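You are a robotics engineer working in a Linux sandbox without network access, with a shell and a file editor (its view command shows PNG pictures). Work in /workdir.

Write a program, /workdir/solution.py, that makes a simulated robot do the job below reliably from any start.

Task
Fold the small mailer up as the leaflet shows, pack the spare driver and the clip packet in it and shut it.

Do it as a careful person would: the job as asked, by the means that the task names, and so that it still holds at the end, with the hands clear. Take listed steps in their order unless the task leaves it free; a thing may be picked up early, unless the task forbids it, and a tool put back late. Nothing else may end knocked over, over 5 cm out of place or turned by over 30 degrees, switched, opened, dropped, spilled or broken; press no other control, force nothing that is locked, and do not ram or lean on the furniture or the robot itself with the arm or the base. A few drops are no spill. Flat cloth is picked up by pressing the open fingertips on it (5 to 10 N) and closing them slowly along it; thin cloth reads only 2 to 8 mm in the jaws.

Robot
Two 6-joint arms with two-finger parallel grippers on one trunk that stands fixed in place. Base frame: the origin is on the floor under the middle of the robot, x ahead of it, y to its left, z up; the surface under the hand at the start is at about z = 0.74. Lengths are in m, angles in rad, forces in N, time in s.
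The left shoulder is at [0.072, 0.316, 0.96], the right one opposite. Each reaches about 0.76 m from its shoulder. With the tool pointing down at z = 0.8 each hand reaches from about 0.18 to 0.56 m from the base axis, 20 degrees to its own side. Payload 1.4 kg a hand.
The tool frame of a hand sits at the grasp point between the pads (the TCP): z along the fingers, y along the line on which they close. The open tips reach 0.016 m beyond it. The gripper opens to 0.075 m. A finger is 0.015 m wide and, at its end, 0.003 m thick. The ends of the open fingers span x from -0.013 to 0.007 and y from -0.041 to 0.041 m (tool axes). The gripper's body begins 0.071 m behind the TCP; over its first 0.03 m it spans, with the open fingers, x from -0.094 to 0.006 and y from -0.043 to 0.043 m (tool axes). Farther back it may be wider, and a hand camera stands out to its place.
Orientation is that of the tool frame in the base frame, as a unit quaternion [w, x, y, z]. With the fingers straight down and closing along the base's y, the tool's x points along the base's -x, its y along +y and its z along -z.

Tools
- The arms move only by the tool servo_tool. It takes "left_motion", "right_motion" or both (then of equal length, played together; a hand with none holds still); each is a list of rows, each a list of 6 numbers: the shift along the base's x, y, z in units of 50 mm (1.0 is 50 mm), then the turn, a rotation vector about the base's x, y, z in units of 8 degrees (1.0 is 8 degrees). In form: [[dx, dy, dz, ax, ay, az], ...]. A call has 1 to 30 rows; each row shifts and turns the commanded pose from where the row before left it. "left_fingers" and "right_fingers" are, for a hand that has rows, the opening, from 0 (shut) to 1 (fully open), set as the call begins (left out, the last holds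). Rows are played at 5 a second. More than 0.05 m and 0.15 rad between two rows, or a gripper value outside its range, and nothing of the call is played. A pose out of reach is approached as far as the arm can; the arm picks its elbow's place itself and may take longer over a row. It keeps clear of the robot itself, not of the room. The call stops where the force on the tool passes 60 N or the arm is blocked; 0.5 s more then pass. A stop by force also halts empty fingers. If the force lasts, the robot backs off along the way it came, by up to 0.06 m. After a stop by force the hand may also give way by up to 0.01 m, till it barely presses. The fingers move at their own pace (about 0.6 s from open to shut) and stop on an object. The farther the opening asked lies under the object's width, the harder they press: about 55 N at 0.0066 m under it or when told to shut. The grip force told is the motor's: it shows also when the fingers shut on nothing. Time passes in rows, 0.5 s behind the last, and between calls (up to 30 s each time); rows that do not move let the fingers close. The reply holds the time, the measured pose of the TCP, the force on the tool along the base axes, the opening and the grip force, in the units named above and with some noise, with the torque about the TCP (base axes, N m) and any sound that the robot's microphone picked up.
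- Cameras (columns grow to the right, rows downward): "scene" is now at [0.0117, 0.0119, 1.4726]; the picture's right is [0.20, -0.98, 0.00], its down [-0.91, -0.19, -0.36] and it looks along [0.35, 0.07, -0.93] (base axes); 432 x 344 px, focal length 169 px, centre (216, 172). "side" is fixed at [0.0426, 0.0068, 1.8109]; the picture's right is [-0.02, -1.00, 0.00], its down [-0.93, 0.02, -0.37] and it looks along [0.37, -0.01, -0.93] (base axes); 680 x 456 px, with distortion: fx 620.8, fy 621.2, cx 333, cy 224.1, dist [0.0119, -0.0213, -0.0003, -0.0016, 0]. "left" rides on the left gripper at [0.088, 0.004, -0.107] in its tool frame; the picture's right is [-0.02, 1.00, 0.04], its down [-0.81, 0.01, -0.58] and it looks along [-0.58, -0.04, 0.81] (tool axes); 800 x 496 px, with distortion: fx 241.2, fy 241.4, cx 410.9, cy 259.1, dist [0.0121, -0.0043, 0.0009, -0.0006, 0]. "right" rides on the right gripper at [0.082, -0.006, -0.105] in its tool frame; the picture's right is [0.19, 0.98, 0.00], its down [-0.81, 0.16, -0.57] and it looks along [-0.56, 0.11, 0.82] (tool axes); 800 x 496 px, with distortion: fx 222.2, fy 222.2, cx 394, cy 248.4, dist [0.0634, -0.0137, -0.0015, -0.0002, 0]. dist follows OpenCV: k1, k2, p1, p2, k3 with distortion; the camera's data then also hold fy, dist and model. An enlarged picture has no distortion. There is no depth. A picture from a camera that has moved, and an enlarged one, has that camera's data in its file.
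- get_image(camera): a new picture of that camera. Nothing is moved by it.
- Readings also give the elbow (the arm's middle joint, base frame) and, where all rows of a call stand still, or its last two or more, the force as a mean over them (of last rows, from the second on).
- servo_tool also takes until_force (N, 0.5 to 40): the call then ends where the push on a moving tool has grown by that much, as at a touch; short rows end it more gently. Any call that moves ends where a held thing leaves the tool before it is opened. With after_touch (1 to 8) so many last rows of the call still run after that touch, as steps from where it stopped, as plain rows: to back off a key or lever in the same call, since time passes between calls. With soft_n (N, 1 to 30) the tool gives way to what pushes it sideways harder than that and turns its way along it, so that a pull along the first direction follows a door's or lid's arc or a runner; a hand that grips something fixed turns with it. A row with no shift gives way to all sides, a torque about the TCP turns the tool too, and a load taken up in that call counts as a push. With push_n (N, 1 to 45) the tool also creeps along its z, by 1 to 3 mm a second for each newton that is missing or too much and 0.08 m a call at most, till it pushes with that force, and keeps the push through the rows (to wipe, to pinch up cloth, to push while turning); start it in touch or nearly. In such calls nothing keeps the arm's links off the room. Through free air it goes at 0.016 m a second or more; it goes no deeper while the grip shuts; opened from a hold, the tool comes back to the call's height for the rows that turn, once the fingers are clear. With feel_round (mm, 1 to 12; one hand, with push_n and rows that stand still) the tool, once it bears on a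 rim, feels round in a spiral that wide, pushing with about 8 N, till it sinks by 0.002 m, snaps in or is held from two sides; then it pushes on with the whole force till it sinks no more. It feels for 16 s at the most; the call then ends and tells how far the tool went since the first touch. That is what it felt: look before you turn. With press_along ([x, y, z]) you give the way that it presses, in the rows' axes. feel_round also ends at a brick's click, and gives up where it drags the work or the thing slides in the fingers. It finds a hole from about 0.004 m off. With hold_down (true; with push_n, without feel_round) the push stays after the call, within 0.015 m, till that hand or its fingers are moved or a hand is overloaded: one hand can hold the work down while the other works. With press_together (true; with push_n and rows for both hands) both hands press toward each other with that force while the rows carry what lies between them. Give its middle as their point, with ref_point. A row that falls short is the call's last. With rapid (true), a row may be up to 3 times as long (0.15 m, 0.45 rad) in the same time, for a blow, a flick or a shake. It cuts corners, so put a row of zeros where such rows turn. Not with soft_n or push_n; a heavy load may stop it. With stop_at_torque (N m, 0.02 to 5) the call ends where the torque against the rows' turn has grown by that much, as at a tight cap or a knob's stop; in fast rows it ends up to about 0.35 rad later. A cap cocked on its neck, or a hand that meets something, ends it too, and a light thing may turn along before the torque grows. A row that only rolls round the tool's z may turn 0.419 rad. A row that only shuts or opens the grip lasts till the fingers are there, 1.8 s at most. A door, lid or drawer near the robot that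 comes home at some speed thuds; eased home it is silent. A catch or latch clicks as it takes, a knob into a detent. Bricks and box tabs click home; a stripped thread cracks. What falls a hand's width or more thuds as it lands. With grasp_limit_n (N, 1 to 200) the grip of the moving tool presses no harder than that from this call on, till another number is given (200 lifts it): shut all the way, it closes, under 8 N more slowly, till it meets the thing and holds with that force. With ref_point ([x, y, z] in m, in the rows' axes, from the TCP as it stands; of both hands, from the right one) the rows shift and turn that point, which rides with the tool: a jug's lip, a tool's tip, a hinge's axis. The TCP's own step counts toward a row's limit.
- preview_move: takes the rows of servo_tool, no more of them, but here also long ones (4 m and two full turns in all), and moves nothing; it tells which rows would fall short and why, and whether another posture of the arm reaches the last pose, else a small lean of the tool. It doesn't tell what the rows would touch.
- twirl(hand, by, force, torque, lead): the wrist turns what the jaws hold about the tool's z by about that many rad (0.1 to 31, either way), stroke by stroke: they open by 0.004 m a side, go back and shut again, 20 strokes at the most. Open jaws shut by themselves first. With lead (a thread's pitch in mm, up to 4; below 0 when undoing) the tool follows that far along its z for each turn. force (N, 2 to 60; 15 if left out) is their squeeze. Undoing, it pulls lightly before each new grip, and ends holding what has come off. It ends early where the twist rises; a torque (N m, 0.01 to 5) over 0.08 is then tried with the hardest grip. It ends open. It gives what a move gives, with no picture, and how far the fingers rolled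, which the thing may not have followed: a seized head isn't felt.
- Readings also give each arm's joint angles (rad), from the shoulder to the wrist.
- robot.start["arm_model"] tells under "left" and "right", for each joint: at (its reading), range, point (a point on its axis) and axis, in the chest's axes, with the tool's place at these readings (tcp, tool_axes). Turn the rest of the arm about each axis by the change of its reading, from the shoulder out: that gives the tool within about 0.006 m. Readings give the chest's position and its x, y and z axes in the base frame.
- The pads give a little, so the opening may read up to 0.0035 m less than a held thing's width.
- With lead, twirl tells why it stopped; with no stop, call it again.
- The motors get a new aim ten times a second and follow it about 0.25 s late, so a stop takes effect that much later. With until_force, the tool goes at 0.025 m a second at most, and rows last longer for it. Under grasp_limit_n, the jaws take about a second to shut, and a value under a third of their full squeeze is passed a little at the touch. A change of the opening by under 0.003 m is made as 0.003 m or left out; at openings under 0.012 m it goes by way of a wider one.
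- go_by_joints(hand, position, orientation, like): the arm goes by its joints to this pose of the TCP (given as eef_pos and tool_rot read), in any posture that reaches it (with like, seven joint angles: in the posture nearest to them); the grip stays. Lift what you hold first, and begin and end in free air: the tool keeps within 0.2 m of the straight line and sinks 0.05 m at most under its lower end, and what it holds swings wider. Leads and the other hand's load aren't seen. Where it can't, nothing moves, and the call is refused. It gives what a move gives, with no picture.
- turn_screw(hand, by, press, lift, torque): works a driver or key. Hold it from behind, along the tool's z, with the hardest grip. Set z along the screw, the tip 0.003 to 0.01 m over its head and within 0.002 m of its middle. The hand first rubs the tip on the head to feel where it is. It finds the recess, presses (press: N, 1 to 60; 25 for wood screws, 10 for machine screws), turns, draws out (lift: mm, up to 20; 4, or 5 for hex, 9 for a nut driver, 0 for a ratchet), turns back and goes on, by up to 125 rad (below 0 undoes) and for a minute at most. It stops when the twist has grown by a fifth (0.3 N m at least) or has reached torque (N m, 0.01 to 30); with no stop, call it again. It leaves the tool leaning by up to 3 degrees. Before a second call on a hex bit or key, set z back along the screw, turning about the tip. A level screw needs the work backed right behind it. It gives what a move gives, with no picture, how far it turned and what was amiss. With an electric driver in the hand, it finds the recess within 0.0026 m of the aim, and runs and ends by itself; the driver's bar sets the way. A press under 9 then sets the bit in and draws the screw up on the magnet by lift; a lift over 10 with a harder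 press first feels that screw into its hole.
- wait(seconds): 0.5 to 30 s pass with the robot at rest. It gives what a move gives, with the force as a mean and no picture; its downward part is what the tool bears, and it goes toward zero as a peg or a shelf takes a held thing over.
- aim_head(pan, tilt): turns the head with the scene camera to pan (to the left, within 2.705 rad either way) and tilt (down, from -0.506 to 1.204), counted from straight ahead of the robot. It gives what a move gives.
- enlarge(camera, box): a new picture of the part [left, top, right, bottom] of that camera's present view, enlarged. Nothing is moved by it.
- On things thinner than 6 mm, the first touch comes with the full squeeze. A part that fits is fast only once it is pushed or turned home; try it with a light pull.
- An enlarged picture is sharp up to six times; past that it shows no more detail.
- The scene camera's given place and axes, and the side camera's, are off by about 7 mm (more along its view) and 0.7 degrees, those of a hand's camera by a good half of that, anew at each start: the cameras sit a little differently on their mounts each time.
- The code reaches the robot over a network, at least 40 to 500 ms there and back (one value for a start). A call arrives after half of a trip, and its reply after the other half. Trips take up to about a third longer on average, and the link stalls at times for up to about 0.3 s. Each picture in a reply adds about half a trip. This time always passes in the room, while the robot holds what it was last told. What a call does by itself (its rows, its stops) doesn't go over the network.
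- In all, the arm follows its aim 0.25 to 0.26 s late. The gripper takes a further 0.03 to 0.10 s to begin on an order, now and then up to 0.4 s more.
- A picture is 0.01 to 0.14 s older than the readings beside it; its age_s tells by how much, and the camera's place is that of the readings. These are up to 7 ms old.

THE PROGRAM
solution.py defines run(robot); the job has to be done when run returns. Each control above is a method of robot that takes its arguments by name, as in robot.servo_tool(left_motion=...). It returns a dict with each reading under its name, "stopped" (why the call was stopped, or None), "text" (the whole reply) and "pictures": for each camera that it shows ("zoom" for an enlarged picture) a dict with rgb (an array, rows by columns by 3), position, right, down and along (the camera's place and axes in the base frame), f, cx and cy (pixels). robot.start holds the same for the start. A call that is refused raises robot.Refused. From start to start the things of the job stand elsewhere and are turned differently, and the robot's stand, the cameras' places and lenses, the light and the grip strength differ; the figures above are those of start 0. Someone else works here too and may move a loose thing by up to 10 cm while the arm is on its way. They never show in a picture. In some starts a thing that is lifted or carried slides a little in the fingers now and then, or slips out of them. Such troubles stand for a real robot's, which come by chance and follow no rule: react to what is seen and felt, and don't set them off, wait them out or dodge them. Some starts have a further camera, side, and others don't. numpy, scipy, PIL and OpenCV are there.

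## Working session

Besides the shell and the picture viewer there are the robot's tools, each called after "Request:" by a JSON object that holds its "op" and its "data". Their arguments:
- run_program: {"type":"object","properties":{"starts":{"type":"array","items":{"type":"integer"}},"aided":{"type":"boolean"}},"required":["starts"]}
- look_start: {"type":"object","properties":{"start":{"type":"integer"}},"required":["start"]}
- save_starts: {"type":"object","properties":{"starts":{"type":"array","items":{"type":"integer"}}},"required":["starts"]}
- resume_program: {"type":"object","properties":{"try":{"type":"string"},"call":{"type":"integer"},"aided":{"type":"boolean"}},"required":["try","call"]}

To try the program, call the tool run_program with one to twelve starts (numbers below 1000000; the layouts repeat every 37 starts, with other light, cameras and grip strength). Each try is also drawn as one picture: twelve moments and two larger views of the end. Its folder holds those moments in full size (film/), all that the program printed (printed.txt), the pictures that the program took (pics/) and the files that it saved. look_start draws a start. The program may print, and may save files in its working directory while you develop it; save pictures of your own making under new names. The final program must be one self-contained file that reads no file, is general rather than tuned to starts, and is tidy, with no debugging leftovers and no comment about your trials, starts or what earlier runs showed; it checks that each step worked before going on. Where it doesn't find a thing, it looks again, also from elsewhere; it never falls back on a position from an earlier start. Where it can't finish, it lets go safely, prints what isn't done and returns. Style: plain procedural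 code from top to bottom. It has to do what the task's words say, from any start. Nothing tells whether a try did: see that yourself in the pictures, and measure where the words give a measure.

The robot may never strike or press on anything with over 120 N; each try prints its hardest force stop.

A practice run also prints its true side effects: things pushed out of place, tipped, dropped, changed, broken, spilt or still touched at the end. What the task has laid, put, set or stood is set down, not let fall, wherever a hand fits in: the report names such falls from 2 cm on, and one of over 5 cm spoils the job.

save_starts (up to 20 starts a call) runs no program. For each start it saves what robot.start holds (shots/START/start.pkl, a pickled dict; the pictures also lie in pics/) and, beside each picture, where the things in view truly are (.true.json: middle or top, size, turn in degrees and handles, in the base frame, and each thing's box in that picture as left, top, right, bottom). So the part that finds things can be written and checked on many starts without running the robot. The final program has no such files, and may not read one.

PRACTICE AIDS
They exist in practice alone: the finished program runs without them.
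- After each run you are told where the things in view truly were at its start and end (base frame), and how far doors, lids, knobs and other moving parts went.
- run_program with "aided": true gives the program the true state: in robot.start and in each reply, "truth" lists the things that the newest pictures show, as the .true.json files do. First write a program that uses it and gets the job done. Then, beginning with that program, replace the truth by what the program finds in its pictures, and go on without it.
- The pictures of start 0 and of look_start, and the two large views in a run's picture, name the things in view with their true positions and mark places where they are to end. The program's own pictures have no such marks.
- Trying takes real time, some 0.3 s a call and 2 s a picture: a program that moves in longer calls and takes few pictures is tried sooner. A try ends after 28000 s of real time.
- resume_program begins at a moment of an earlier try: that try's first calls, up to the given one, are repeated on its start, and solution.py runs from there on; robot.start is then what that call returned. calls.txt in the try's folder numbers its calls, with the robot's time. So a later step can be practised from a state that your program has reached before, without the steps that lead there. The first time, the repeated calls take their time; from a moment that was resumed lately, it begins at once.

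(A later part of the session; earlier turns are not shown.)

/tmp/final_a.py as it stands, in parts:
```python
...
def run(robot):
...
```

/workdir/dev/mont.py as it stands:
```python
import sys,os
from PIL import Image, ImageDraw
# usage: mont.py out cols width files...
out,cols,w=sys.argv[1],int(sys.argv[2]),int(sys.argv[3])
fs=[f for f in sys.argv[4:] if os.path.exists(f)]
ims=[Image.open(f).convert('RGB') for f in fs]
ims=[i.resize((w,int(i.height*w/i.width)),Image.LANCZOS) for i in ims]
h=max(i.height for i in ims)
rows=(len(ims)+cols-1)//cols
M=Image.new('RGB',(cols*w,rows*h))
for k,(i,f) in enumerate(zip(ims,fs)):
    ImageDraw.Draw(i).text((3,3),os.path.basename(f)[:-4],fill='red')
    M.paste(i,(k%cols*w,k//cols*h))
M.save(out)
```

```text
truly, at the end (base frame, m): small mailer middle [0.423, -0.003, 0.75], turned -91.0 degrees; spare driver middle [0.438, -0.009, 0.76], turned -91.0 degrees; small mailer inside top [0.427, -0.003, 0.751], turned -91.0 degrees; clip packet middle [0.437, -0.004, 0.776], turned 89.0 degrees; small mailer left wall top middle [0.424, 0.082, 0.808], turned to 80.6 degrees (shut 90.0, open 0.0); small mailer right wall top middle [0.422, -0.088, 0.808], turned to 83.2 degrees (shut 90.0, open 0.0); small mailer left front ear middle [0.395, 0.082, 0.778], turned to 89.4 degrees (shut 90.0, open 0.0); small mailer left outer wall middle [0.424, 0.085, 0.779], turned to 89.6 degrees (shut 90.0, open 0.0); small mailer right front ear middle [0.392, -0.088, 0.778], turned to 89.4 degrees (shut 90.0, open 0.0); small mailer right outer wall middle [0.422, -0.092, 0.779], turned to 89.6 degrees (shut 90.0, open 0.0); small mailer left inner wall middle [0.424, 0.078, 0.781], turned to 98.6 degrees (shut 90.0, open 0.0); small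 mailer left lid wing middle [0.425, 0.074, 0.784], turned to 89.0 degrees (shut 90.0, open 0.0); small mailer right inner wall middle [0.422, -0.085, 0.78], turned to 96.0 degrees (shut 90.0, open 0.0); small mailer right lid wing middle [0.423, -0.08, 0.784], turned to 90.2 degrees (shut 90.0, open 0.0); small mailer left back ear middle [0.453, 0.082, 0.777], turned to 89.5 degrees (shut 90.0, open 0.0); small mailer right back ear middle [0.45, -0.089, 0.777], turned to 89.5 degrees (shut 90.0, open 0.0)
truly, parts that move: small mailer tuck flap turns from 90 (shut) to 0 (open) degrees: -0 at the start, -0 to 119.3 on the way, 88.2 at the end; small mailer right front ear turns from 90 (shut) to 0 (open) degrees: -0 at the start, -58.5 to 156.1 on the way, 89.4 at the end; small mailer right inner wall turns from 90 (shut) to 0 (open) degrees: -0 at the start, -0 to 107.4 on the way, 96 at the end; small mailer left lid wing turns from 90 (shut) to 0 (open) degrees: 0 at the start, 0 to 172 on the way, 89 at the end; small mailer lid turns from 90 (shut) to 0 (open) degrees: -0 at the start, -10.6 to 91.4 on the way, 91.4 at the end; small mailer right wall top turns from 90 (shut) to 0 (open) degrees: -0 at the start, -0 to 99.1 on the way, 83.2 at the end; small mailer right outer wall turns from 90 (shut) to 0 (open) degrees: -0 at the start, -0.1 to 90.4 on the way, 89.6 at the end; small mailer front wall turns from 90 (shut) to 0 (open) degrees: 0 at the start, 0 to 154.8 on the way, 89.2 at the end

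start 206: the program ran to its end; ended at 1323 s after 594 calls; force stops 0; side effects: none; picture: runs/098_start206/film.png
truly, at the start (base frame, m): small mailer middle [0.456, 0.018, 0.736], turned 168.0 degrees; spare driver middle [0.387, 0.263, 0.744], turned -144.0 degrees; small mailer inside top [0.455, 0.014, 0.738], turned 168.0 degrees; clip packet middle [0.439, -0.353, 0.742], turned -158.0 degrees; small mailer right front ear middle [0.367, 0.118, 0.736], turned to -0.0 degrees (shut 90.0, open 0.0); small mailer right wall top middle [0.309, 0.049, 0.736], turned to -0.0 degrees (shut 90.0, open 0.0); small mailer right inner wall middle [0.278, 0.055, 0.736], turned to -0.0 degrees (shut 90.0, open 0.0); small mailer right outer wall middle [0.341, 0.042, 0.736], turned to -0.0 degrees (shut 90.0, open 0.0); small mailer right back ear middle [0.334, -0.037, 0.736], turned to 0.0 degrees (shut 90.0, open 0.0); small mailer front wall middle [0.472, 0.097, 0.736], turned to 0.0 degrees (shut 90.0, open 0.0); small mailer back wall middle [0.439, -0.061, 0.736], turned to -0.0 degrees (shut 90.0, open 0.0); small mailer right lid wing middle [0.327, -0.118, 0.736], turned to 0.0 degrees (shut 90.0, open 0.0); small mailer left front ear middle [0.577, 0.074, 0.736], turned to -0.0 degrees (shut 90.0, open 0.0); small mailer lid middle [0.423, -0.138, 0.736], turned to -0.0 degrees (shut 90.0, open 0.0); small mailer left outer wall middle [0.571, -0.006, 0.736], turned to -0.0 degrees (shut 90.0, open 0.0); small mailer left back ear middle [0.545, -0.081, 0.736], turned to 0.0 degrees (shut 90.0, open 0.0)
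truly, at the end (base frame, m): small mailer middle [0.416, 0.001, 0.736], turned -92.0 degrees; spare driver middle [0.436, -0.008, 0.747], turned 88.0 degrees; small mailer inside top [0.42, 0.001, 0.738], turned -92.0 degrees; clip packet middle [0.43, 0.003, 0.763], turned -92.0 degrees; small mailer left wall top middle [0.419, 0.087, 0.795], turned to 79.8 degrees (shut 90.0, open 0.0); small mailer right wall top middle [0.413, -0.084, 0.795], turned to 83.4 degrees (shut 90.0, open 0.0); small mailer left front ear middle [0.39, 0.088, 0.764], turned to 89.4 degrees (shut 90.0, open 0.0); small mailer left outer wall middle [0.419, 0.09, 0.765], turned to 89.6 degrees (shut 90.0, open 0.0); small mailer right front ear middle [0.383, -0.083, 0.764], turned to 89.4 degrees (shut 90.0, open 0.0); small mailer left inner wall middle [0.419, 0.083, 0.767], turned to 99.4 degrees (shut 90.0, open 0.0); small mailer right outer wall middle [0.413, -0.087, 0.765], turned to 89.6 degrees (shut 90.0, open 0.0); small mailer left lid wing middle [0.42, 0.079, 0.771], turned to 89.0 degrees (shut 90.0, open 0.0); small mailer right inner wall middle [0.413, -0.08, 0.767], turned to 95.8 degrees (shut 90.0, open 0.0); small mailer right lid wing middle [0.414, -0.076, 0.771], turned to 89.0 degrees (shut 90.0, open 0.0); small mailer left back ear middle [0.447, 0.086, 0.763], turned to 89.5 degrees (shut 90.0, open 0.0); small mailer right back ear middle [0.441, -0.085, 0.763], turned to 89.5 degrees (shut 90.0, open 0.0)
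truly, parts that move: small mailer right front ear turns from 90 (shut) to 0 (open) degrees: -0 at the start, -55.8 to 148.3 on the way, 89.4 at the end; small mailer right wall top turns from 90 (shut) to 0 (open) degrees: -0 at the start, -0 to 98.5 on the way, 83.4 at the end; small mailer right inner wall turns from 90 (shut) to 0 (open) degrees: -0 at the start, -0.1 to 112.1 on the way, 95.8 at the end; small mailer right outer wall turns from 90 (shut) to 0 (open) degrees: -0 at the start, -0.1 to 90.4 on the way, 89.6 at the end; small mailer right back ear turns from 90 (shut) to 0 (open) degrees: 0 at the start, -70.7 to 156.5 on the way, 89.5 at the end; small mailer front wall turns from 90 (shut) to 0 (open) degrees: 0 at the start, 0 to 154.1 on the way, 89.3 at the end; small mailer back wall turns from 90 (shut) to 0 (open) degrees: -0 at the start, -0 to 160.2 on the way, 91.2 at the end; small mailer right lid wing turns from 90 (shut) to 0 (open) degrees: 0 at the start, -0.9 to 172 on the way, 89 at the end

start 207: the program ran to its end; ended at 1406 s after 626 calls; force stops 0; side effects: none; picture: runs/098_start207/film.png
truly, at the start (base frame, m): small mailer middle [0.309, 0.252, 0.735], turned -129.0 degrees; spare driver middle [0.242, 0.45, 0.742], turned -38.0 degrees; small mailer inside top [0.312, 0.25, 0.736], turned -129.0 degrees; clip packet middle [0.574, -0.064, 0.74], turned 6.0 degrees; small mailer front wall middle [0.247, 0.303, 0.735], turned to 0.0 degrees (shut 90.0, open 0.0); small mailer left front ear middle [0.315, 0.385, 0.735], turned to -0.0 degrees (shut 90.0, open 0.0); small mailer left outer wall middle [0.383, 0.344, 0.735], turned to -0.0 degrees (shut 90.0, open 0.0); small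 mailer right front ear middle [0.18, 0.218, 0.735], turned to -0.0 degrees (shut 90.0, open 0.0); small mailer left wall top middle [0.403, 0.369, 0.735], turned to -0.0 degrees (shut 90.0, open 0.0); small mailer left inner wall middle [0.423, 0.393, 0.735], turned to -0.0 degrees (shut 90.0, open 0.0); small mailer right outer wall middle [0.235, 0.161, 0.735], turned to -0.0 degrees (shut 90.0, open 0.0); small mailer back wall middle [0.372, 0.202, 0.735], turned to -0.0 degrees (shut 90.0, open 0.0); small mailer left back ear middle [0.438, 0.286, 0.735], turned to 0.0 degrees (shut 90.0, open 0.0); small mailer right wall top middle [0.215, 0.136, 0.735], turned to -0.0 degrees (shut 90.0, open 0.0); small mailer right back ear middle [0.303, 0.119, 0.735], turned to 0.0 degrees (shut 90.0, open 0.0); small mailer right inner wall middle [0.195, 0.111, 0.735], turned to -0.0 degrees (shut 90.0, open 0.0)
truly, at the end (base frame, m): small mailer middle [0.415, -0.003, 0.735], turned -91.0 degrees; spare driver middle [0.431, -0.005, 0.745], turned -92.0 degrees; small mailer inside top [0.419, -0.003, 0.736], turned -91.0 degrees; clip packet middle [0.43, 0.0, 0.761], turned 90.0 degrees; small mailer left wall top middle [0.416, 0.083, 0.793], turned to 81.1 degrees (shut 90.0, open 0.0); small mailer right wall top middle [0.414, -0.088, 0.793], turned to 84.0 degrees (shut 90.0, open 0.0); small mailer left front ear middle [0.387, 0.083, 0.763], turned to 89.4 degrees (shut 90.0, open 0.0); small mailer right front ear middle [0.385, -0.087, 0.763], turned to 89.4 degrees (shut 90.0, open 0.0); small mailer left outer wall middle [0.416, 0.086, 0.764], turned to 89.6 degrees (shut 90.0, open 0.0); small mailer right outer wall middle [0.414, -0.091, 0.764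], turned to 89.5 degrees (shut 90.0, open 0.0); small mailer left inner wall middle [0.416, 0.079, 0.765], turned to 98.1 degrees (shut 90.0, open 0.0); small mailer left lid wing middle [0.417, 0.075, 0.769], turned to 89.0 degrees (shut 90.0, open 0.0); small mailer right inner wall middle [0.414, -0.084, 0.765], turned to 95.2 degrees (shut 90.0, open 0.0); small mailer right lid wing middle [0.415, -0.08, 0.769], turned to 89.0 degrees (shut 90.0, open 0.0); small mailer left back ear middle [0.445, 0.082, 0.762], turned to 89.5 degrees (shut 90.0, open 0.0); small mailer right back ear middle [0.442, -0.088, 0.762], turned to 89.5 degrees (shut 90.0, open 0.0)
truly, parts that move: small mailer front wall turns from 90 (shut) to 0 (open) degrees: 0 at the start, 0 to 153.8 on the way, 89.1 at the end; small mailer left front ear turns from 90 (shut) to 0 (open) degrees: -0 at the start, -51.5 to 150.2 on the way, 89.4 at the end; small mailer left outer wall turns from 90 (shut) to 0 (open) degrees: -0 at the start, -0.1 to 90.4 on the way, 89.6 at the end; small mailer right front ear turns from 90 (shut) to 0 (open) degrees: -0 at the start, -55 to 153.5 on the way, 89.4 at the end; small mailer left wall top turns from 90 (shut) to 0 (open) degrees: -0 at the start, -0 to 98.7 on the way, 81.1 at the end; small mailer left inner wall turns from 90 (shut) to 0 (open) degrees: -0 at the start, -0 to 111 on the way, 98.1 at the end; small mailer right outer wall turns from 90 (shut) to 0 (open) degrees: -0 at the start, -0.1 to 90.4 on the way, 89.5 at the end; small mailer back wall turns from 90 (shut) to 0 (open) degrees: -0 at the start, -0 to 159.6 on the way, 91.3 at the end

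start 208: the program ran to its end; ended at 1409 s after 659 calls; force stops 0; side effects: none; picture: runs/098_start208/film.png
truly, at the start (base frame, m): small mailer middle [0.407, -0.047, 0.748], turned -174.0 degrees; spare driver middle [0.331, 0.207, 0.756], turned 139.0 degrees; small mailer inside top [0.408, -0.051, 0.75], turned -174.0 degrees; clip packet middle [0.406, -0.408, 0.754], turned -168.0 degrees; small mailer right front ear middle [0.293, 0.021, 0.748], turned to -0.0 degrees (shut 90.0, open 0.0); small mailer right outer wall middle [0.29, -0.059, 0.748], turned to -0.0 degrees (shut 90.0, open 0.0); small mailer right wall top middle [0.258, -0.062, 0.748], turned to -0.0 degrees (shut 90.0, open 0.0); small mailer right inner wall middle [0.227, -0.065, 0.748], turned to -0.0 degrees (shut 90.0, open 0.0); small mailer front wall middle [0.4, 0.032, 0.748], turned to 0.0 degrees (shut 90.0, open 0.0); small mailer right back ear middle [0.308, -0.136, 0.748], turned to 0.0 degrees (shut 90.0, open 0.0); small mailer back wall middle [0.415, -0.128, 0.748], turned to -0.0 degrees (shut 90.0, open 0.0); small mailer left front ear middle [0.507, 0.042, 0.748], turned to -0.0 degrees (shut 90.0, open 0.0); small mailer left outer wall middle [0.524, -0.036, 0.748], turned to -0.0 degrees (shut 90.0, open 0.0); small mailer right lid wing middle [0.325, -0.216, 0.748], turned to 0.0 degrees (shut 90.0, open 0.0); small mailer left wall top middle [0.557, -0.033, 0.748], turned to -0.0 degrees (shut 90.0, open 0.0); small mailer tuck flap middle [0.43, -0.281, 0.748], turned to -0.0 degrees (shut 90.0, open 0.0)
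truly, at the end (base frame, m): small mailer middle [0.409, 0.008, 0.748], turned -92.0 degrees; spare driver middle [0.425, 0.005, 0.759], turned -92.0 degrees; small mailer inside top [0.413, 0.008, 0.75], turned -92.0 degrees; clip packet middle [0.421, 0.007, 0.776], turned -91.0 degrees; small mailer left wall top middle [0.412, 0.093, 0.807], turned to 83.6 degrees (shut 90.0, open 0.0); small mailer left front ear middle [0.382, 0.094, 0.776], turned to 89.4 degrees (shut 90.0, open 0.0); small mailer left outer wall middle [0.412, 0.097, 0.778], turned to 89.5 degrees (shut 90.0, open 0.0); small mailer left inner wall middle [0.412, 0.089, 0.779], turned to 95.6 degrees (shut 90.0, open 0.0); small mailer right wall top middle [0.407, -0.077, 0.807], turned to 80.1 degrees (shut 90.0, open 0.0); small mailer left lid wing middle [0.413, 0.085, 0.783], turned to 89.0 degrees (shut 90.0, open 0.0); small mailer left back ear middle [0.44, 0.092, 0.776], turned to 89.5 degrees (shut 90.0, open 0.0); small mailer right front ear middle [0.377, -0.076, 0.776], turned to 89.4 degrees (shut 90.0, open 0.0); small mailer right outer wall middle [0.407, -0.08, 0.778], turned to 89.6 degrees (shut 90.0, open 0.0); small mailer right inner wall middle [0.407, -0.073, 0.779], turned to 99.1 degrees (shut 90.0, open 0.0); small mailer right lid wing middle [0.408, -0.069, 0.783], turned to 89.0 degrees (shut 90.0, open 0.0); small mailer right back ear middle [0.435, -0.078, 0.776], turned to 89.5 degrees (shut 90.0, open 0.0)
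truly, parts that move: small mailer right front ear turns from 90 (shut) to 0 (open) degrees: -0 at the start, -54.5 to 151.6 on the way, 89.4 at the end; small mailer right outer wall turns from 90 (shut) to 0 (open) degrees: -0 at the start, -0.1 to 90.4 on the way, 89.6 at the end; small mailer right wall top turns from 90 (shut) to 0 (open) degrees: -0 at the start, -0 to 81.8 on the way, 80.1 at the end; small mailer right inner wall turns from 90 (shut) to 0 (open) degrees: -0 at the start, -0 to 110.1 on the way, 99.1 at the end; small mailer front wall turns from 90 (shut) to 0 (open) degrees: 0 at the start, 0 to 153.7 on the way, 89.3 at the end; small mailer right back ear turns from 90 (shut) to 0 (open) degrees: 0 at the start, -32.2 to 134.7 on the way, 89.5 at the end; small mailer back wall turns from 90 (shut) to 0 (open) degrees: -0 at the start, -0 to 150 on the way, 91.2 at the end; small mailer left front ear turns from 90 (shut) to 0 (open) degrees: -0 at the start, -50.4 to 153.8 on the way, 89.4 at the end

start 209: the program ran to its end; ended at 1316 s after 629 calls; force stops 0; side effects: none; picture: runs/098_start209/film.png
truly, at the start (base frame, m): small mailer middle [0.38, 0.135, 0.744], turned 162.0 degrees; spare driver middle [0.429, -0.276, 0.751], turned -61.0 degrees; small mailer inside top [0.379, 0.131, 0.745], turned 162.0 degrees; clip packet middle [0.565, 0.34, 0.751], turned -135.0 degrees; small mailer tuck flap middle [0.306, -0.088, 0.744], turned to -0.0 degrees (shut 90.0, open 0.0); small mailer right front ear middle [0.303, 0.244, 0.744], turned to -0.0 degrees (shut 90.0, open 0.0); small mailer left lid wing middle [0.423, -0.048, 0.744], turned to 0.0 degrees (shut 90.0, open 0.0); small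 mailer front wall middle [0.405, 0.211, 0.744], turned to 0.0 degrees (shut 90.0, open 0.0); small mailer right inner wall middle [0.208, 0.192, 0.744], turned to -0.0 degrees (shut 90.0, open 0.0)
truly, at the end (base frame, m): small mailer middle [0.415, -0.001, 0.744], turned -91.0 degrees; spare driver middle [0.433, -0.001, 0.754], turned -91.0 degrees; small mailer inside top [0.419, -0.001, 0.745], turned -91.0 degrees; clip packet middle [0.43, -0.002, 0.772], turned 89.0 degrees; small mailer right wall top middle [0.414, -0.086, 0.801], turned to 93.9 degrees (shut 90.0, open 0.0); small mailer left wall top middle [0.416, 0.084, 0.801], turned to 94.2 degrees (shut 90.0, open 0.0); small mailer left front ear middle [0.387, 0.085, 0.772], turned to 89.4 degrees (shut 90.0, open 0.0); small mailer right front ear middle [0.384, -0.086, 0.772], turned to 89.4 degrees (shut 90.0, open 0.0); small mailer right outer wall middle [0.414, -0.089, 0.773], turned to 89.5 degrees (shut 90.0, open 0.0); small mailer left outer wall middle [0.417, 0.088, 0.773], turned to 89.5 degrees (shut 90.0, open 0.0); small mailer right inner wall middle [0.414, -0.082, 0.773], turned to 85.4 degrees (shut 90.0, open 0.0); small mailer left inner wall middle [0.416, 0.08, 0.773], turned to 85.0 degrees (shut 90.0, open 0.0); small mailer right lid wing middle [0.415, -0.078, 0.778], turned to 88.9 degrees (shut 90.0, open 0.0); small mailer left lid wing middle [0.417, 0.076, 0.778], turned to 88.9 degrees (shut 90.0, open 0.0); small mailer right back ear middle [0.442, -0.087, 0.771], turned to 89.5 degrees (shut 90.0, open 0.0); small mailer left back ear middle [0.445, 0.084, 0.771], turned to 89.5 degrees (shut 90.0, open 0.0)
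truly, parts that move: small mailer tuck flap turns from 90 (shut) to 0 (open) degrees: -0 at the start, -0 to 120 on the way, 88.2 at the end; small mailer right front ear turns from 90 (shut) to 0 (open) degrees: -0 at the start, -53.8 to 151.7 on the way, 89.4 at the end; small mailer left lid wing turns from 90 (shut) to 0 (open) degrees: 0 at the start, -8.9 to 172 on the way, 88.9 at the end; small mailer front wall turns from 90 (shut) to 0 (open) degrees: 0 at the start, 0 to 153.4 on the way, 89.2 at the end; small mailer right inner wall turns from 90 (shut) to 0 (open) degrees: -0 at the start, -0 to 112.7 on the way, 85.4 at the end; small mailer right outer wall turns from 90 (shut) to 0 (open) degrees: -0 at the start, -0.1 to 90.5 on the way, 89.5 at the end; small mailer right wall top turns from 90 (shut) to 0 (open) degrees: -0 at the start, -0 to 98.9 on the way, 93.9 at the end; small mailer left front ear turns from 90 (shut) to 0 (open) degrees: -0 at the start, -49.6 to 152.8 on the way, 89.4 at the end

start 210: the program ran to its end; ended at 83 s after 53 calls; force stops 0; side effects: none; picture: runs/098_start210/film.png
truly, at the start (base frame, m): small mailer middle [0.531, 0.122, 0.733], turned 17.0 degrees; spare driver middle [0.545, -0.057, 0.742], turned -150.0 degrees; small mailer inside top [0.53, 0.126, 0.735], turned 17.0 degrees; clip packet middle [0.412, 0.477, 0.74], turned -145.0 degrees; small mailer tuck flap middle [0.461, 0.346, 0.733], turned to -0.0 degrees (shut 90.0, open 0.0); small mailer left lid wing middle [0.39, 0.245, 0.733], turned to 0.0 degrees (shut 90.0, open 0.0)
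truly, at the end (base frame, m): small mailer middle [0.531, 0.122, 0.733], turned 17.0 degrees; spare driver middle [0.493, -0.083, 0.742], turned -151.0 degrees; small mailer inside top [0.53, 0.126, 0.735], turned 17.0 degrees; clip packet middle [0.412, 0.477, 0.74], turned -145.0 degrees
truly, parts that move: small mailer tuck flap turns from 90 (shut) to 0 (open) degrees: -0 at the start, -0 to -0 on the way, -0 at the end; small mailer left lid wing turns from 90 (shut) to 0 (open) degrees: 0 at the start, 0 to 0 on the way, 0 at the end; small mailer lid turns from 90 (shut) to 0 (open) degrees: -0 at the start, -0 to -0 on the way, -0 at the end; small mailer left back ear turns from 90 (shut) to 0 (open) degrees: 0 at the start, 0 to 0 on the way, 0 at the end; small mailer back wall turns from 90 (shut) to 0 (open) degrees: -0 at the start, -0 to -0 on the way, -0 at the end; small mailer right lid wing turns from 90 (shut) to 0 (open) degrees: 0 at the start, 0 to 0 on the way, 0 at the end; small mailer left outer wall turns from 90 (shut) to 0 (open) degrees: -0 at the start, -0 to -0 on the way, -0 at the end; small mailer left wall top turns from 90 (shut) to 0 (open) degrees: -0 at the start, -0 to -0 on the way, -0 at the end
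The mailer is not folded, packed and shut: the spare driver is out of reach.

start 211: the program ran to its end; ended at 1198 s after 597 calls; force stops 0; side effects: none; picture: runs/098_start211/film.png
truly, at the start (base frame, m): small mailer middle [0.437, 0.1, 0.733], turned -47.0 degrees; spare driver middle [0.337, 0.443, 0.741], turned 37.0 degrees; small mailer inside top [0.439, 0.103, 0.734], turned -47.0 degrees; clip packet middle [0.443, -0.21, 0.739], turned 56.0 degrees; small mailer left inner wall middle [0.312, 0.232, 0.733], turned to -0.0 degrees (shut 90.0, open 0.0); small mailer left wall top middle [0.334, 0.209, 0.733], turned to -0.0 degrees (shut 90.0, open 0.0); small mailer left outer wall middle [0.356, 0.186, 0.733], turned to -0.0 degrees (shut 90.0, open 0.0); small mailer left back ear middle [0.421, 0.232, 0.733], turned to 0.0 degrees (shut 90.0, open 0.0); small mailer front wall middle [0.378, 0.045, 0.733], turned to 0.0 degrees (shut 90.0, open 0.0); small mailer left front ear middle [0.305, 0.124, 0.733], turned to -0.0 degrees (shut 90.0, open 0.0); small mailer left lid wing middle [0.486, 0.281, 0.733], turned to 0.0 degrees (shut 90.0, open 0.0); small mailer right front ear middle [0.453, -0.032, 0.733], turned to -0.0 degrees (shut 90.0, open 0.0); small mailer back wall middle [0.495, 0.155, 0.733], turned to -0.0 degrees (shut 90.0, open 0.0); small mailer lid middle [0.553, 0.209, 0.733], turned to -0.0 degrees (shut 90.0, open 0.0); small mailer right outer wall middle [0.517, 0.014, 0.733], turned to -0.0 degrees (shut 90.0, open 0.0); small mailer right wall top middle [0.539, -0.009, 0.733], turned to -0.0 degrees (shut 90.0, open 0.0)
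truly, at the end (base frame, m): small mailer middle [0.412, 0.004, 0.733], turned -91.0 degrees; spare driver middle [0.428, -0.001, 0.744], turned -92.0 degrees; clip packet middle [0.427, 0.005, 0.76], turned 90.0 degrees; small mailer left wall top middle [0.414, 0.09, 0.791], turned to 83.5 degrees (shut 90.0, open 0.0); small mailer right wall top middle [0.41, -0.081, 0.791], turned to 83.3 degrees (shut 90.0, open 0.0); small mailer left front ear middle [0.384, 0.09, 0.761], turned to 89.4 degrees (shut 90.0, open 0.0); small mailer left outer wall middle [0.414, 0.093, 0.762], turned to 89.6 degrees (shut 90.0, open 0.0); small mailer right outer wall middle [0.41, -0.084, 0.762], turned to 89.6 degrees (shut 90.0, open 0.0); small mailer left inner wall middle [0.414, 0.086, 0.763], turned to 95.8 degrees (shut 90.0, open 0.0); small mailer left lid wing middle [0.415, 0.082, 0.768], turned to 89.0 degrees (shut 90.0, open 0.0); small mailer right inner wall middle [0.41, -0.077, 0.764], turned to 95.9 degrees (shut 90.0, open 0.0); small mailer right lid wing middle [0.411, -0.072, 0.767], turned to 90.7 degrees (shut 90.0, open 0.0); small mailer left back ear middle [0.442, 0.089, 0.76], turned to 89.5 degrees (shut 90.0, open 0.0); small mailer right back ear middle [0.439, -0.081, 0.76], turned to 89.5 degrees (shut 90.0, open 0.0); small mailer lid middle [0.412, 0.004, 0.789], turned to 91.5 degrees (shut 90.0, open 0.0); small mailer front wall middle [0.36, 0.005, 0.762], turned to 89.2 degrees (shut 90.0, open 0.0)
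truly, parts that move: small mailer left inner wall turns from 90 (shut) to 0 (open) degrees: -0 at the start, -0.5 to 110.8 on the way, 95.8 at the end; small mailer left wall top turns from 90 (shut) to 0 (open) degrees: -0 at the start, -0.2 to 99 on the way, 83.5 at the end; small mailer left outer wall turns from 90 (shut) to 0 (open) degrees: -0 at the start, -0.2 to 90.5 on the way, 89.6 at the end; small mailer left back ear turns from 90 (shut) to 0 (open) degrees: 0 at the start, -61.3 to 151.2 on the way, 89.5 at the end; small mailer front wall turns from 90 (shut) to 0 (open) degrees: 0 at the start, 0 to 154 on the way, 89.2 at the end; small mailer left front ear turns from 90 (shut) to 0 (open) degrees: -0 at the start, -55.6 to 152.7 on the way, 89.4 at the end; small mailer left lid wing turns from 90 (shut) to 0 (open) degrees: 0 at the start, -5 to 172 on the way, 89 at the end; small mailer right front ear turns from 90 (shut) to 0 (open) degrees: -0 at the start, -51.7 to 156.4 on the way, 89.4 at the end
```

```bash
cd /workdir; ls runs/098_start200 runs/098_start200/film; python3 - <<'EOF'
import glob,subprocess
fs=[sorted(glob.glob(f'/workdir/runs/098_start{s}/pics/*_zoom.png'))[-1] for s in range(200,212)]
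subprocess.run(['python3','dev/mont.py','v/a.png','4','390',*fs])
EOF
cat src/e_items.py
```

```text
runs/098_start200:
calls.txt
film
film.png
pics
printed.txt
solution.py

runs/098_start200/film:
00_0s.png
01_42s.png
02_82s.png
03_135s.png
04_201s.png
05_309s.png
06_450s.png
07_560s.png
08_694s.png
09_907s.png
10_1118s.png
11_1341s.png


# ---------------------------------------------------------------- the driver and the packet

DRIVER, PACKET = 'spare driver', 'clip packet'
SIZES = {DRIVER: (76, 36, 18), PACKET: (70, 45, 16)}  # roughly, and without the driver's blue terminals
UPRIGHT_GRIPS = [at([0, 0, -CARD], camera) for camera in (0, 180)]


def working_place(yaw):
    """Where the mailer is folded: lid to one side for the first two walls, then lid away from the robot."""
    a, b = S['edge']
    return frame([np.clip(a + 75 + 60 * abs(b), 410, 458), -70 * cos(yaw), S['table']], rz=yaw)


def tints(view, points):
    """The colours at these points, as logarithms of their ratios to the table's colour."""
    return np.log((colours_at(view, points) + 4) / (S['colours'][view['camera']][0] + 4))


def item_masks(name, top, foot):
    """Maps of what has an item's colour: the packet's yellow, or the driver's white in ever deeper shade."""
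    if name == PACKET:
        return [np.all([morph(t[..., 1] - t[..., 2] > least, cv2.MORPH_CLOSE, 5) for t in (top, foot)], 0)
                for least in (.8, 1, 1.2, .6)]
    light, grey = np.clip(128 + 100 * top.mean(2), 0, 255), np.ptp(top, axis=2) < .3
    ground = np.where(grey & (light > 80), light, np.median(np.r_[128, light[grey & (light > 80)]]))
    lighter = light - cv2.medianBlur(ground.astype(np.uint8), 81)
    return [morph(grey & (lighter > least), cv2.MORPH_CLOSE, 7) for least in (19, 10, -10, -40)]


def spot_item(name, view, area):
    """Look for an item in a part of a picture. Notes its pose and tells whether it was found."""
    cell, found = 1.5, []
    masks = item_masks(name, *(tints(view, map_points(area, cell, z - CARD)) for z in (SIZES[name][2], 3)))
    for rank, mask in enumerate(masks):
        for contour in cv2.findContours(morph(mask, cv2.MORPH_OPEN, 7), cv2.RETR_LIST, cv2.CHAIN_APPROX_NONE)[0]:
            middle, sides, yaw = cv2.minAreaRect((contour[:, 0, ::-1] * cell + [area[0], area[2]]).astype(np.float32))
            item = frame([*middle, S['table']], rz=yaw + 90 * (sides[0] < sides[1]))
            misfit = abs(np.log((np.sort(sides)[::-1] + cell) / SIZES[name][:2])).max()
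            ends = tints(view, apply(item, [[(s * (max(sides) / 2 + d), 0, 7) for d in range(1, 12)] for s in (-1, 1)]))
            if misfit < .35 and (name == PACKET or np.mean(ends[..., 2] - ends[..., 0] > .3) > .15):
                found.append((misfit + .04 * rank, item))
    if found:
        S['items'][name] = min(found, key=lambda one: one[0])[1]
    return bool(found)


def around(item):
    x, y, _ = item[:3, 3]
    return x - 160, x + 160, y - 160, y + 160


def find_item(name):
    """Look for an item where it was last seen, then all over the table, then with the hands' cameras."""
    near = S['edge'][0]
    areas = [(near - 80, near + 440, y - 260, y + 260) for y in (-390, 390, 0)]
    areas = [around(S['items'][name])] + areas if name in S['items'] else areas
    stand_by(WIDE, 180)
    for area in areas:
        corners = [(x, y, S['table']) for x, y in product(area[:2], area[2:])]
        if spot_item(name, close_up(corners, 0), area):
            return
    for place in ((330, 340, 170), (330, 520, 220), (450, 250, 260)):
        stand_by(place)
        if any(spot_item(name, photo(h), (near - 80, near + 440, 300 * s - 350, 300 * s + 350)) for h, s in SIDE.items()):
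            return
    raise RuntimeError(f'the {name} was not found')


def hovering(way):
    return pose([-40 * way[0, 2], -40 * way[1, 2], 75]) @ way


def fits(h, way):
    """Whether a hand can take a pose and rise from it, with room to spare toward the robot's body and the table."""
    parts = apply(way, [(85, 0, -115), (-70, 40, -85), (-70, -40, -85), (-44, 0, -166)])
    room = min(norm(np.maximum(abs(parts) - [150, 400, 850], 0), axis=1).min(), parts[0, 2] - S['table'] + 15)
    return room > 55 and all(margin(h, T) > .06 for T in (way, pose([10, 0, 35]) @ way, hovering(way)))


def handy_grip(item):
    """The hand and the upright grip with which an item is best taken for packing, or None."""
    h = L if item[1, 3] > 0 else R
    grip = max(UPRIGHT_GRIPS, key=lambda grip: margin(h, item @ grip))
    return (h, grip) if fits(h, item @ grip) else None


def take(h, name, grip):
    """Look at an item from just above, and close the jaws on it."""
    before = S['items'][name]
    go({h: swing_to(h, hovering(before @ grip))}, {h: 75}, grip=200, step=40, still=2)
    seen = spot_item(name, photo(h), around(before))
    change = inv(before) @ S['items'][name]
    if not seen or norm(change[:3, 3]) > 35 or abs(change[1, 0]) > .3:
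        raise InterruptedError(f'the {name} has been moved')
    way = S['items'][name] @ frame(rz=180 * (change[0, 0] < 0)) @ grip
    go({h: raised(way, 25)}, still=1)
    way = pose(shortfall(h, raised(way, 25))) @ way
    go({h: [way, pressed(way, 2)]}, step=10, still=1)
    height = -shortfall(h, way)[2]
    if height > 10:
        raise InterruptedError(f'a finger has come down on the {name}')
    close_jaws(h, raised(way, height + 2), 12)
    carry(h, raised(way, 30), 12)


def carry(h, path, step=25):
    go({h: path}, step=step)
    if gap(h) < 12:
        raise InterruptedError('the jaws are empty')


def put_down(h, way, above):
    """Lower the held item until it bears, open just enough and draw the fingers out. Then shut them, to feel
    whether it clings to one of them."""
    for _ in range(4):
        carry(h, [drawn(way, 20), pressed(way, 1.5)], 10)
        go({h: way}, {h: gap(h) + 7}, still=3)
        go({h: [drawn(way, 20), above]}, step=14)
        close_jaws(h, above, 12)
        if gap(h) < 12:
            return
    raise RuntimeError('an item clings to the fingers')


def needed_room():
    """The cells of the table's map that the blank and the hands will sweep over."""
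    points = map_points()
    needed = (abs(points[..., 1]) < 300) & (points[..., 0] < working_place(0)[0, 3] + 280)
    if not S['folds']['back']:
        shift = turning_place() - apply(S['box'], MIDDLE)
        needed |= np.any([footprint(pose(t * shift) @ S['box']) for t in np.linspace(0, 1, 12)], 0)
    return needed


def distance_from(cells):
    return GRID * cv2.distanceTransform(1 - cells.astype(np.uint8), cv2.DIST_L2, 5)


def is_parked(name):
    x, y, _ = S['items'][name][:3, 3]
    room = sample(distance_from(needed_room()), np.array([[y - AREA[2], x - AREA[0]]]) / GRID)
    return room[0] > 45 and handy_grip(S['items'][name]) is not None


def parking_spots(name):
    """For each hand, the best poses in which an item would be out of the way and handy."""
    points = map_points()
    room = distance_from(needed_room())
    table = distance_from(1 - morph(table_mask(colours_at(photo('scene'), points)), cv2.MORPH_CLOSE, 21))
    free = (room > 56) & (table > 35) & (behind_edge(points) > 55) & (behind_edge(points) < 330)
    for other, item in S['items'].items():
        free &= (other == name) | (norm(points - item[:3, 3], axis=2) > 115)
    cost = norm(points - S['items'][name][:3, 3], axis=2) - 3 * np.minimum([room, table, behind_edge(points)], 75).sum(0)
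    spots = {}
    for h, s in SIDE.items():
        near = (free & (np.hypot(points[..., 0] - 60, points[..., 1] - 300 * s) < 480) & (points[..., 1] * s > 0))[::5, ::3]
        best = points[::5, ::3][near][cost[::5, ::3][near].argsort()[:60]]
        poses = (frame(p, rz=yaw) for p, yaw in product(best, range(0, 360, 30)))
        spots[h] = [T for T in poses if handy_grip(pose([12, 0, 0]) @ T) and handy_grip(pose([-12, 0, 0]) @ T)]
    return spots


def park(name):
    """Move an item to where it is out of the way and handy, with the plainest grip that reaches both places."""
    item, spots = S['items'][name], parking_spots(name)
    options = product((0, -12, 12), (0, -10, 10, -20, 20), range(-40, 41, 10))
    for along, skew, lean in sorted(options, key=lambda option: np.abs(option) @ [2, 2, 1]):
        for h, camera in product(SIDE, (0, 180)):
            grip = at([along, 0, 6 * sin(abs(lean)) - CARD], camera + skew, lean)
            spot = next((T for T in spots[h] if fits(h, T @ grip)), None) if fits(h, item @ grip) else None
            if spot is not None:
                take(h, name, grip)
                carry(h, swing_to(h, raised(spot @ grip, 30)))
                S['items'][name] = spot
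                put_down(h, spot @ grip, raised(spot @ grip, 50))
                return
    draw_nearer(name)


def draw_nearer(name):
    """Hook a fingertip behind an item that lies too far off for a grip, and pull it toward the shoulder."""
    item = S['items'][name]
    h = L if item[1, 3] > 0 else R
    outward = frame(item[:3, 3], rz=bearing(item[:2, 3] - [60, 300 * SIDE[h]]))
    depth = abs(inv(item) @ outward)[:2, 0] @ [46, 23]
    for lean in range(10, 61, 5):
        behind, pulled, free = (outward @ at([depth + 24 * sin(lean) + x, 0, 3], 90 * SIDE[h], -lean) for x in (14, -70, -60))
        if fits(h, behind) and behind_edge(apply(outward, [-70, 0, 0])) > 50:
            go({h: swing_to(h, hovering(behind))}, {h: 0}, step=40)
            go({h: [raised(behind, 30), behind, pulled, raised(free, 10), raised(free, 75)]}, step=10)
            return
    raise RuntimeError(f'the {name} is out of reach')


def pack(name):
    """Lay an item along the back of the box, the packet on the driver. The hand tilts to get past the lid."""
    h, grip = handy_grip(S['items'][name])
    S['flip'] = h == R
    take(h, name, grip)
    half = (gap(h) + 1) / 2
    height, tilt = (CARD, 23) if name == DRIVER else (SIZES[DRIVER][2], 16)
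    way = frame([0, 22 - half, height], rx=tilt) @ at([0, half, 0], 180)
    over = at([0, -12, 100], 180, -5, -22)
    carry(h, swing_to(h, placed(pose([-240, -10, -45]) @ over)))
    carry(h, placed([pose([-170, -10, 0]) @ over, over]))
    S['items'][name] = S['box'] @ pose([0, 22, 0])
    put_down(h, pose(shortfall(h, placed(over)) * [1, 1, 0]) @ placed(way), placed(over))
    act(L, pose([-150, -10, 20]) @ over)


def is_packed(name):
    x, y, _ = apply(inv(S['box']), S['items'][name][:3, 3])
    return abs(x) < 66 and abs(y) < 42


# ---------------------------------------------------------------- bringing the blank to its place

# Pairs of places on the blank's outline between which two fingertips can hold it: x, y and the outward bearing.
CLASPS = [[(0, -103, 270), (0, 263, 90)], [(0, -103, 270), (-80, 209, 145)], [(0, -103, 270), (80, 209, 35)],
          [(137, -58, 315), (-80, 209, 145)], [(-137, -58, 225), (80, 209, 35)],
          [(137, -58, 315), (-137, 58, 135)], [(-137, -58, 225), (137, 58, 45)]]


def turning_place():
    return np.array([np.interp(S['edge'][0], [180, 250, 380], [395, 445, 505]), 0, S['table']])


def clasp_blank(poses):
    """How the hands can hold the blank by its edges while it goes through these poses: each hand's waypoints and
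    its way out from the edge, in the mailer's frame. A finger that leans more than it must jams on the table."""
    def across(clasp):
        return abs(bearing(poses[3][:2, :2] @ np.subtract(*clasp)[:2]) - 90)

    for clasp in np.roll(sorted(CLASPS + [c[::-1] for c in CLASPS], key=across)[:3], -S['try'], 0):
        ways, aside = {}, {}
        for (h, s), (x, y, out) in zip(SIDE.items(), clasp):
            edge = frame([x, y, -CARD], rz=bearing(np.subtract(*clasp)) - 90)
            leaning = [edge @ at([0, 0, 6 * sin(abs(lean))], 180, -lean, 12 * s, force=(0, -2.5 * s, -3))
                       for lean in sorted(range(-10, 41, 5), key=abs)]
            aside[h] = pose([18 * cos(out), 18 * sin(out), 0])
            fitting = [[way for way in leaning if fits(h, T @ way)] for T in poses]
            if all(fitting) and all(behind_edge(apply(T @ aside[h], [x, y, 0])) > 22 for T in poses):
                ways[h] = np.array([choice[0] for choice in fitting])
        if len(ways) == 2:
            return ways, aside
    return None, None


def slide_blank(shift, turn):
    """Set a fingertip of each hand on the table beside the flat blank, and slide it between them."""
    def beside(h, k):
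        return poses[k] @ aside[h] @ pressed(ways[h][k], 4)

    def holding(h, k, push=1, down=1):
        return poses[k] @ loaded(ways[h][k], ways[h][k][:3, 4] * [push, push, down])

    middle = apply(S['box'], MIDDLE)
    for away, share in product((0, 80, -80), (1, .5, .25)):
        poses = [frame(middle + t * (shift + [away, 0, 0]), rz=t * turn) @ pose(-middle) @ S['box']
                 for t in np.linspace(0, share, 7)]
        ways, aside = clasp_blank(poses)
        if ways:
            break
    else:
        raise RuntimeError('the flat mailer is out of reach')
    go({h: swing_to(h, raised(beside(h, 0), 35)) for h in SIDE}, {L: 0, R: 0}, step=40)
    go({h: [raised(beside(h, 0), 8), beside(h, 0)] for h in SIDE}, step=12)
    ways = {h: pose([0, 0, -shortfall(h, beside(h, 0))[2]]) @ ways[h] for h in SIDE}
    go({h: [holding(h, 0, 1.2, 1.3), holding(h, 0, 2.2, 1.3), holding(h, 0)] for h in SIDE}, step=10, still=1)
    ways = {h: pose(-shortfall(h, holding(h, 0)) @ poses[0][:3, :3]) @ ways[h] for h in SIDE}
    travel = {h: (holding(h, 1) - holding(h, 0))[:3, 5] * [1, 1, 0] for h in SIDE}
    friction = {h: 1.4 * travel[h] / (norm(travel[h]) + .5) for h in SIDE}
    for k in (1, 2, 3, 4, 5, 6, 6):
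        go({h: loaded(holding(h, k), holding(h, k)[:3, 4] + friction[h]) for h in SIDE}, step=14)
        for h in SIDE:
            behind = shortfall(h, holding(h, k)) * [1, 1, 0]
            if norm(behind) > 55:
                raise InterruptedError('a finger is stuck')
            friction[h] += .08 * behind
            friction[h] *= min(1, 5 / (norm(friction[h]) + .01))
    go({h: [holding(h, 6, 0, .7), raised(beside(h, 6), 8), raised(beside(h, 6), 35)] for h in SIDE}, step=15)


def slide_to(goal, yaw, tolerance):
    """Bring the blank's middle to the goal and turn it to yaw, if given. After a poor stroke, hold it elsewhere."""
    S['try'], expected = 0, np.inf
    for stroke in range(16):
        shift = (goal - apply(S['box'], MIDDLE)) * [1, 1, 0]
        turn = 0 if yaw is None else bearing((inv(S['box']) @ frame(rz=yaw))[:, 0])
        size = norm([*shift, 2.5 * turn])
        if size < tolerance + stroke:
            return
        share = min(1, 130 / size)
        S['try'], expected = S['try'] + int(size > expected), size * (1 - share / 2)
        perform(lambda: slide_blank(shift * share, turn * share))
        find_blank()
    raise RuntimeError("the flat mailer doesn't follow the fingers")
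```

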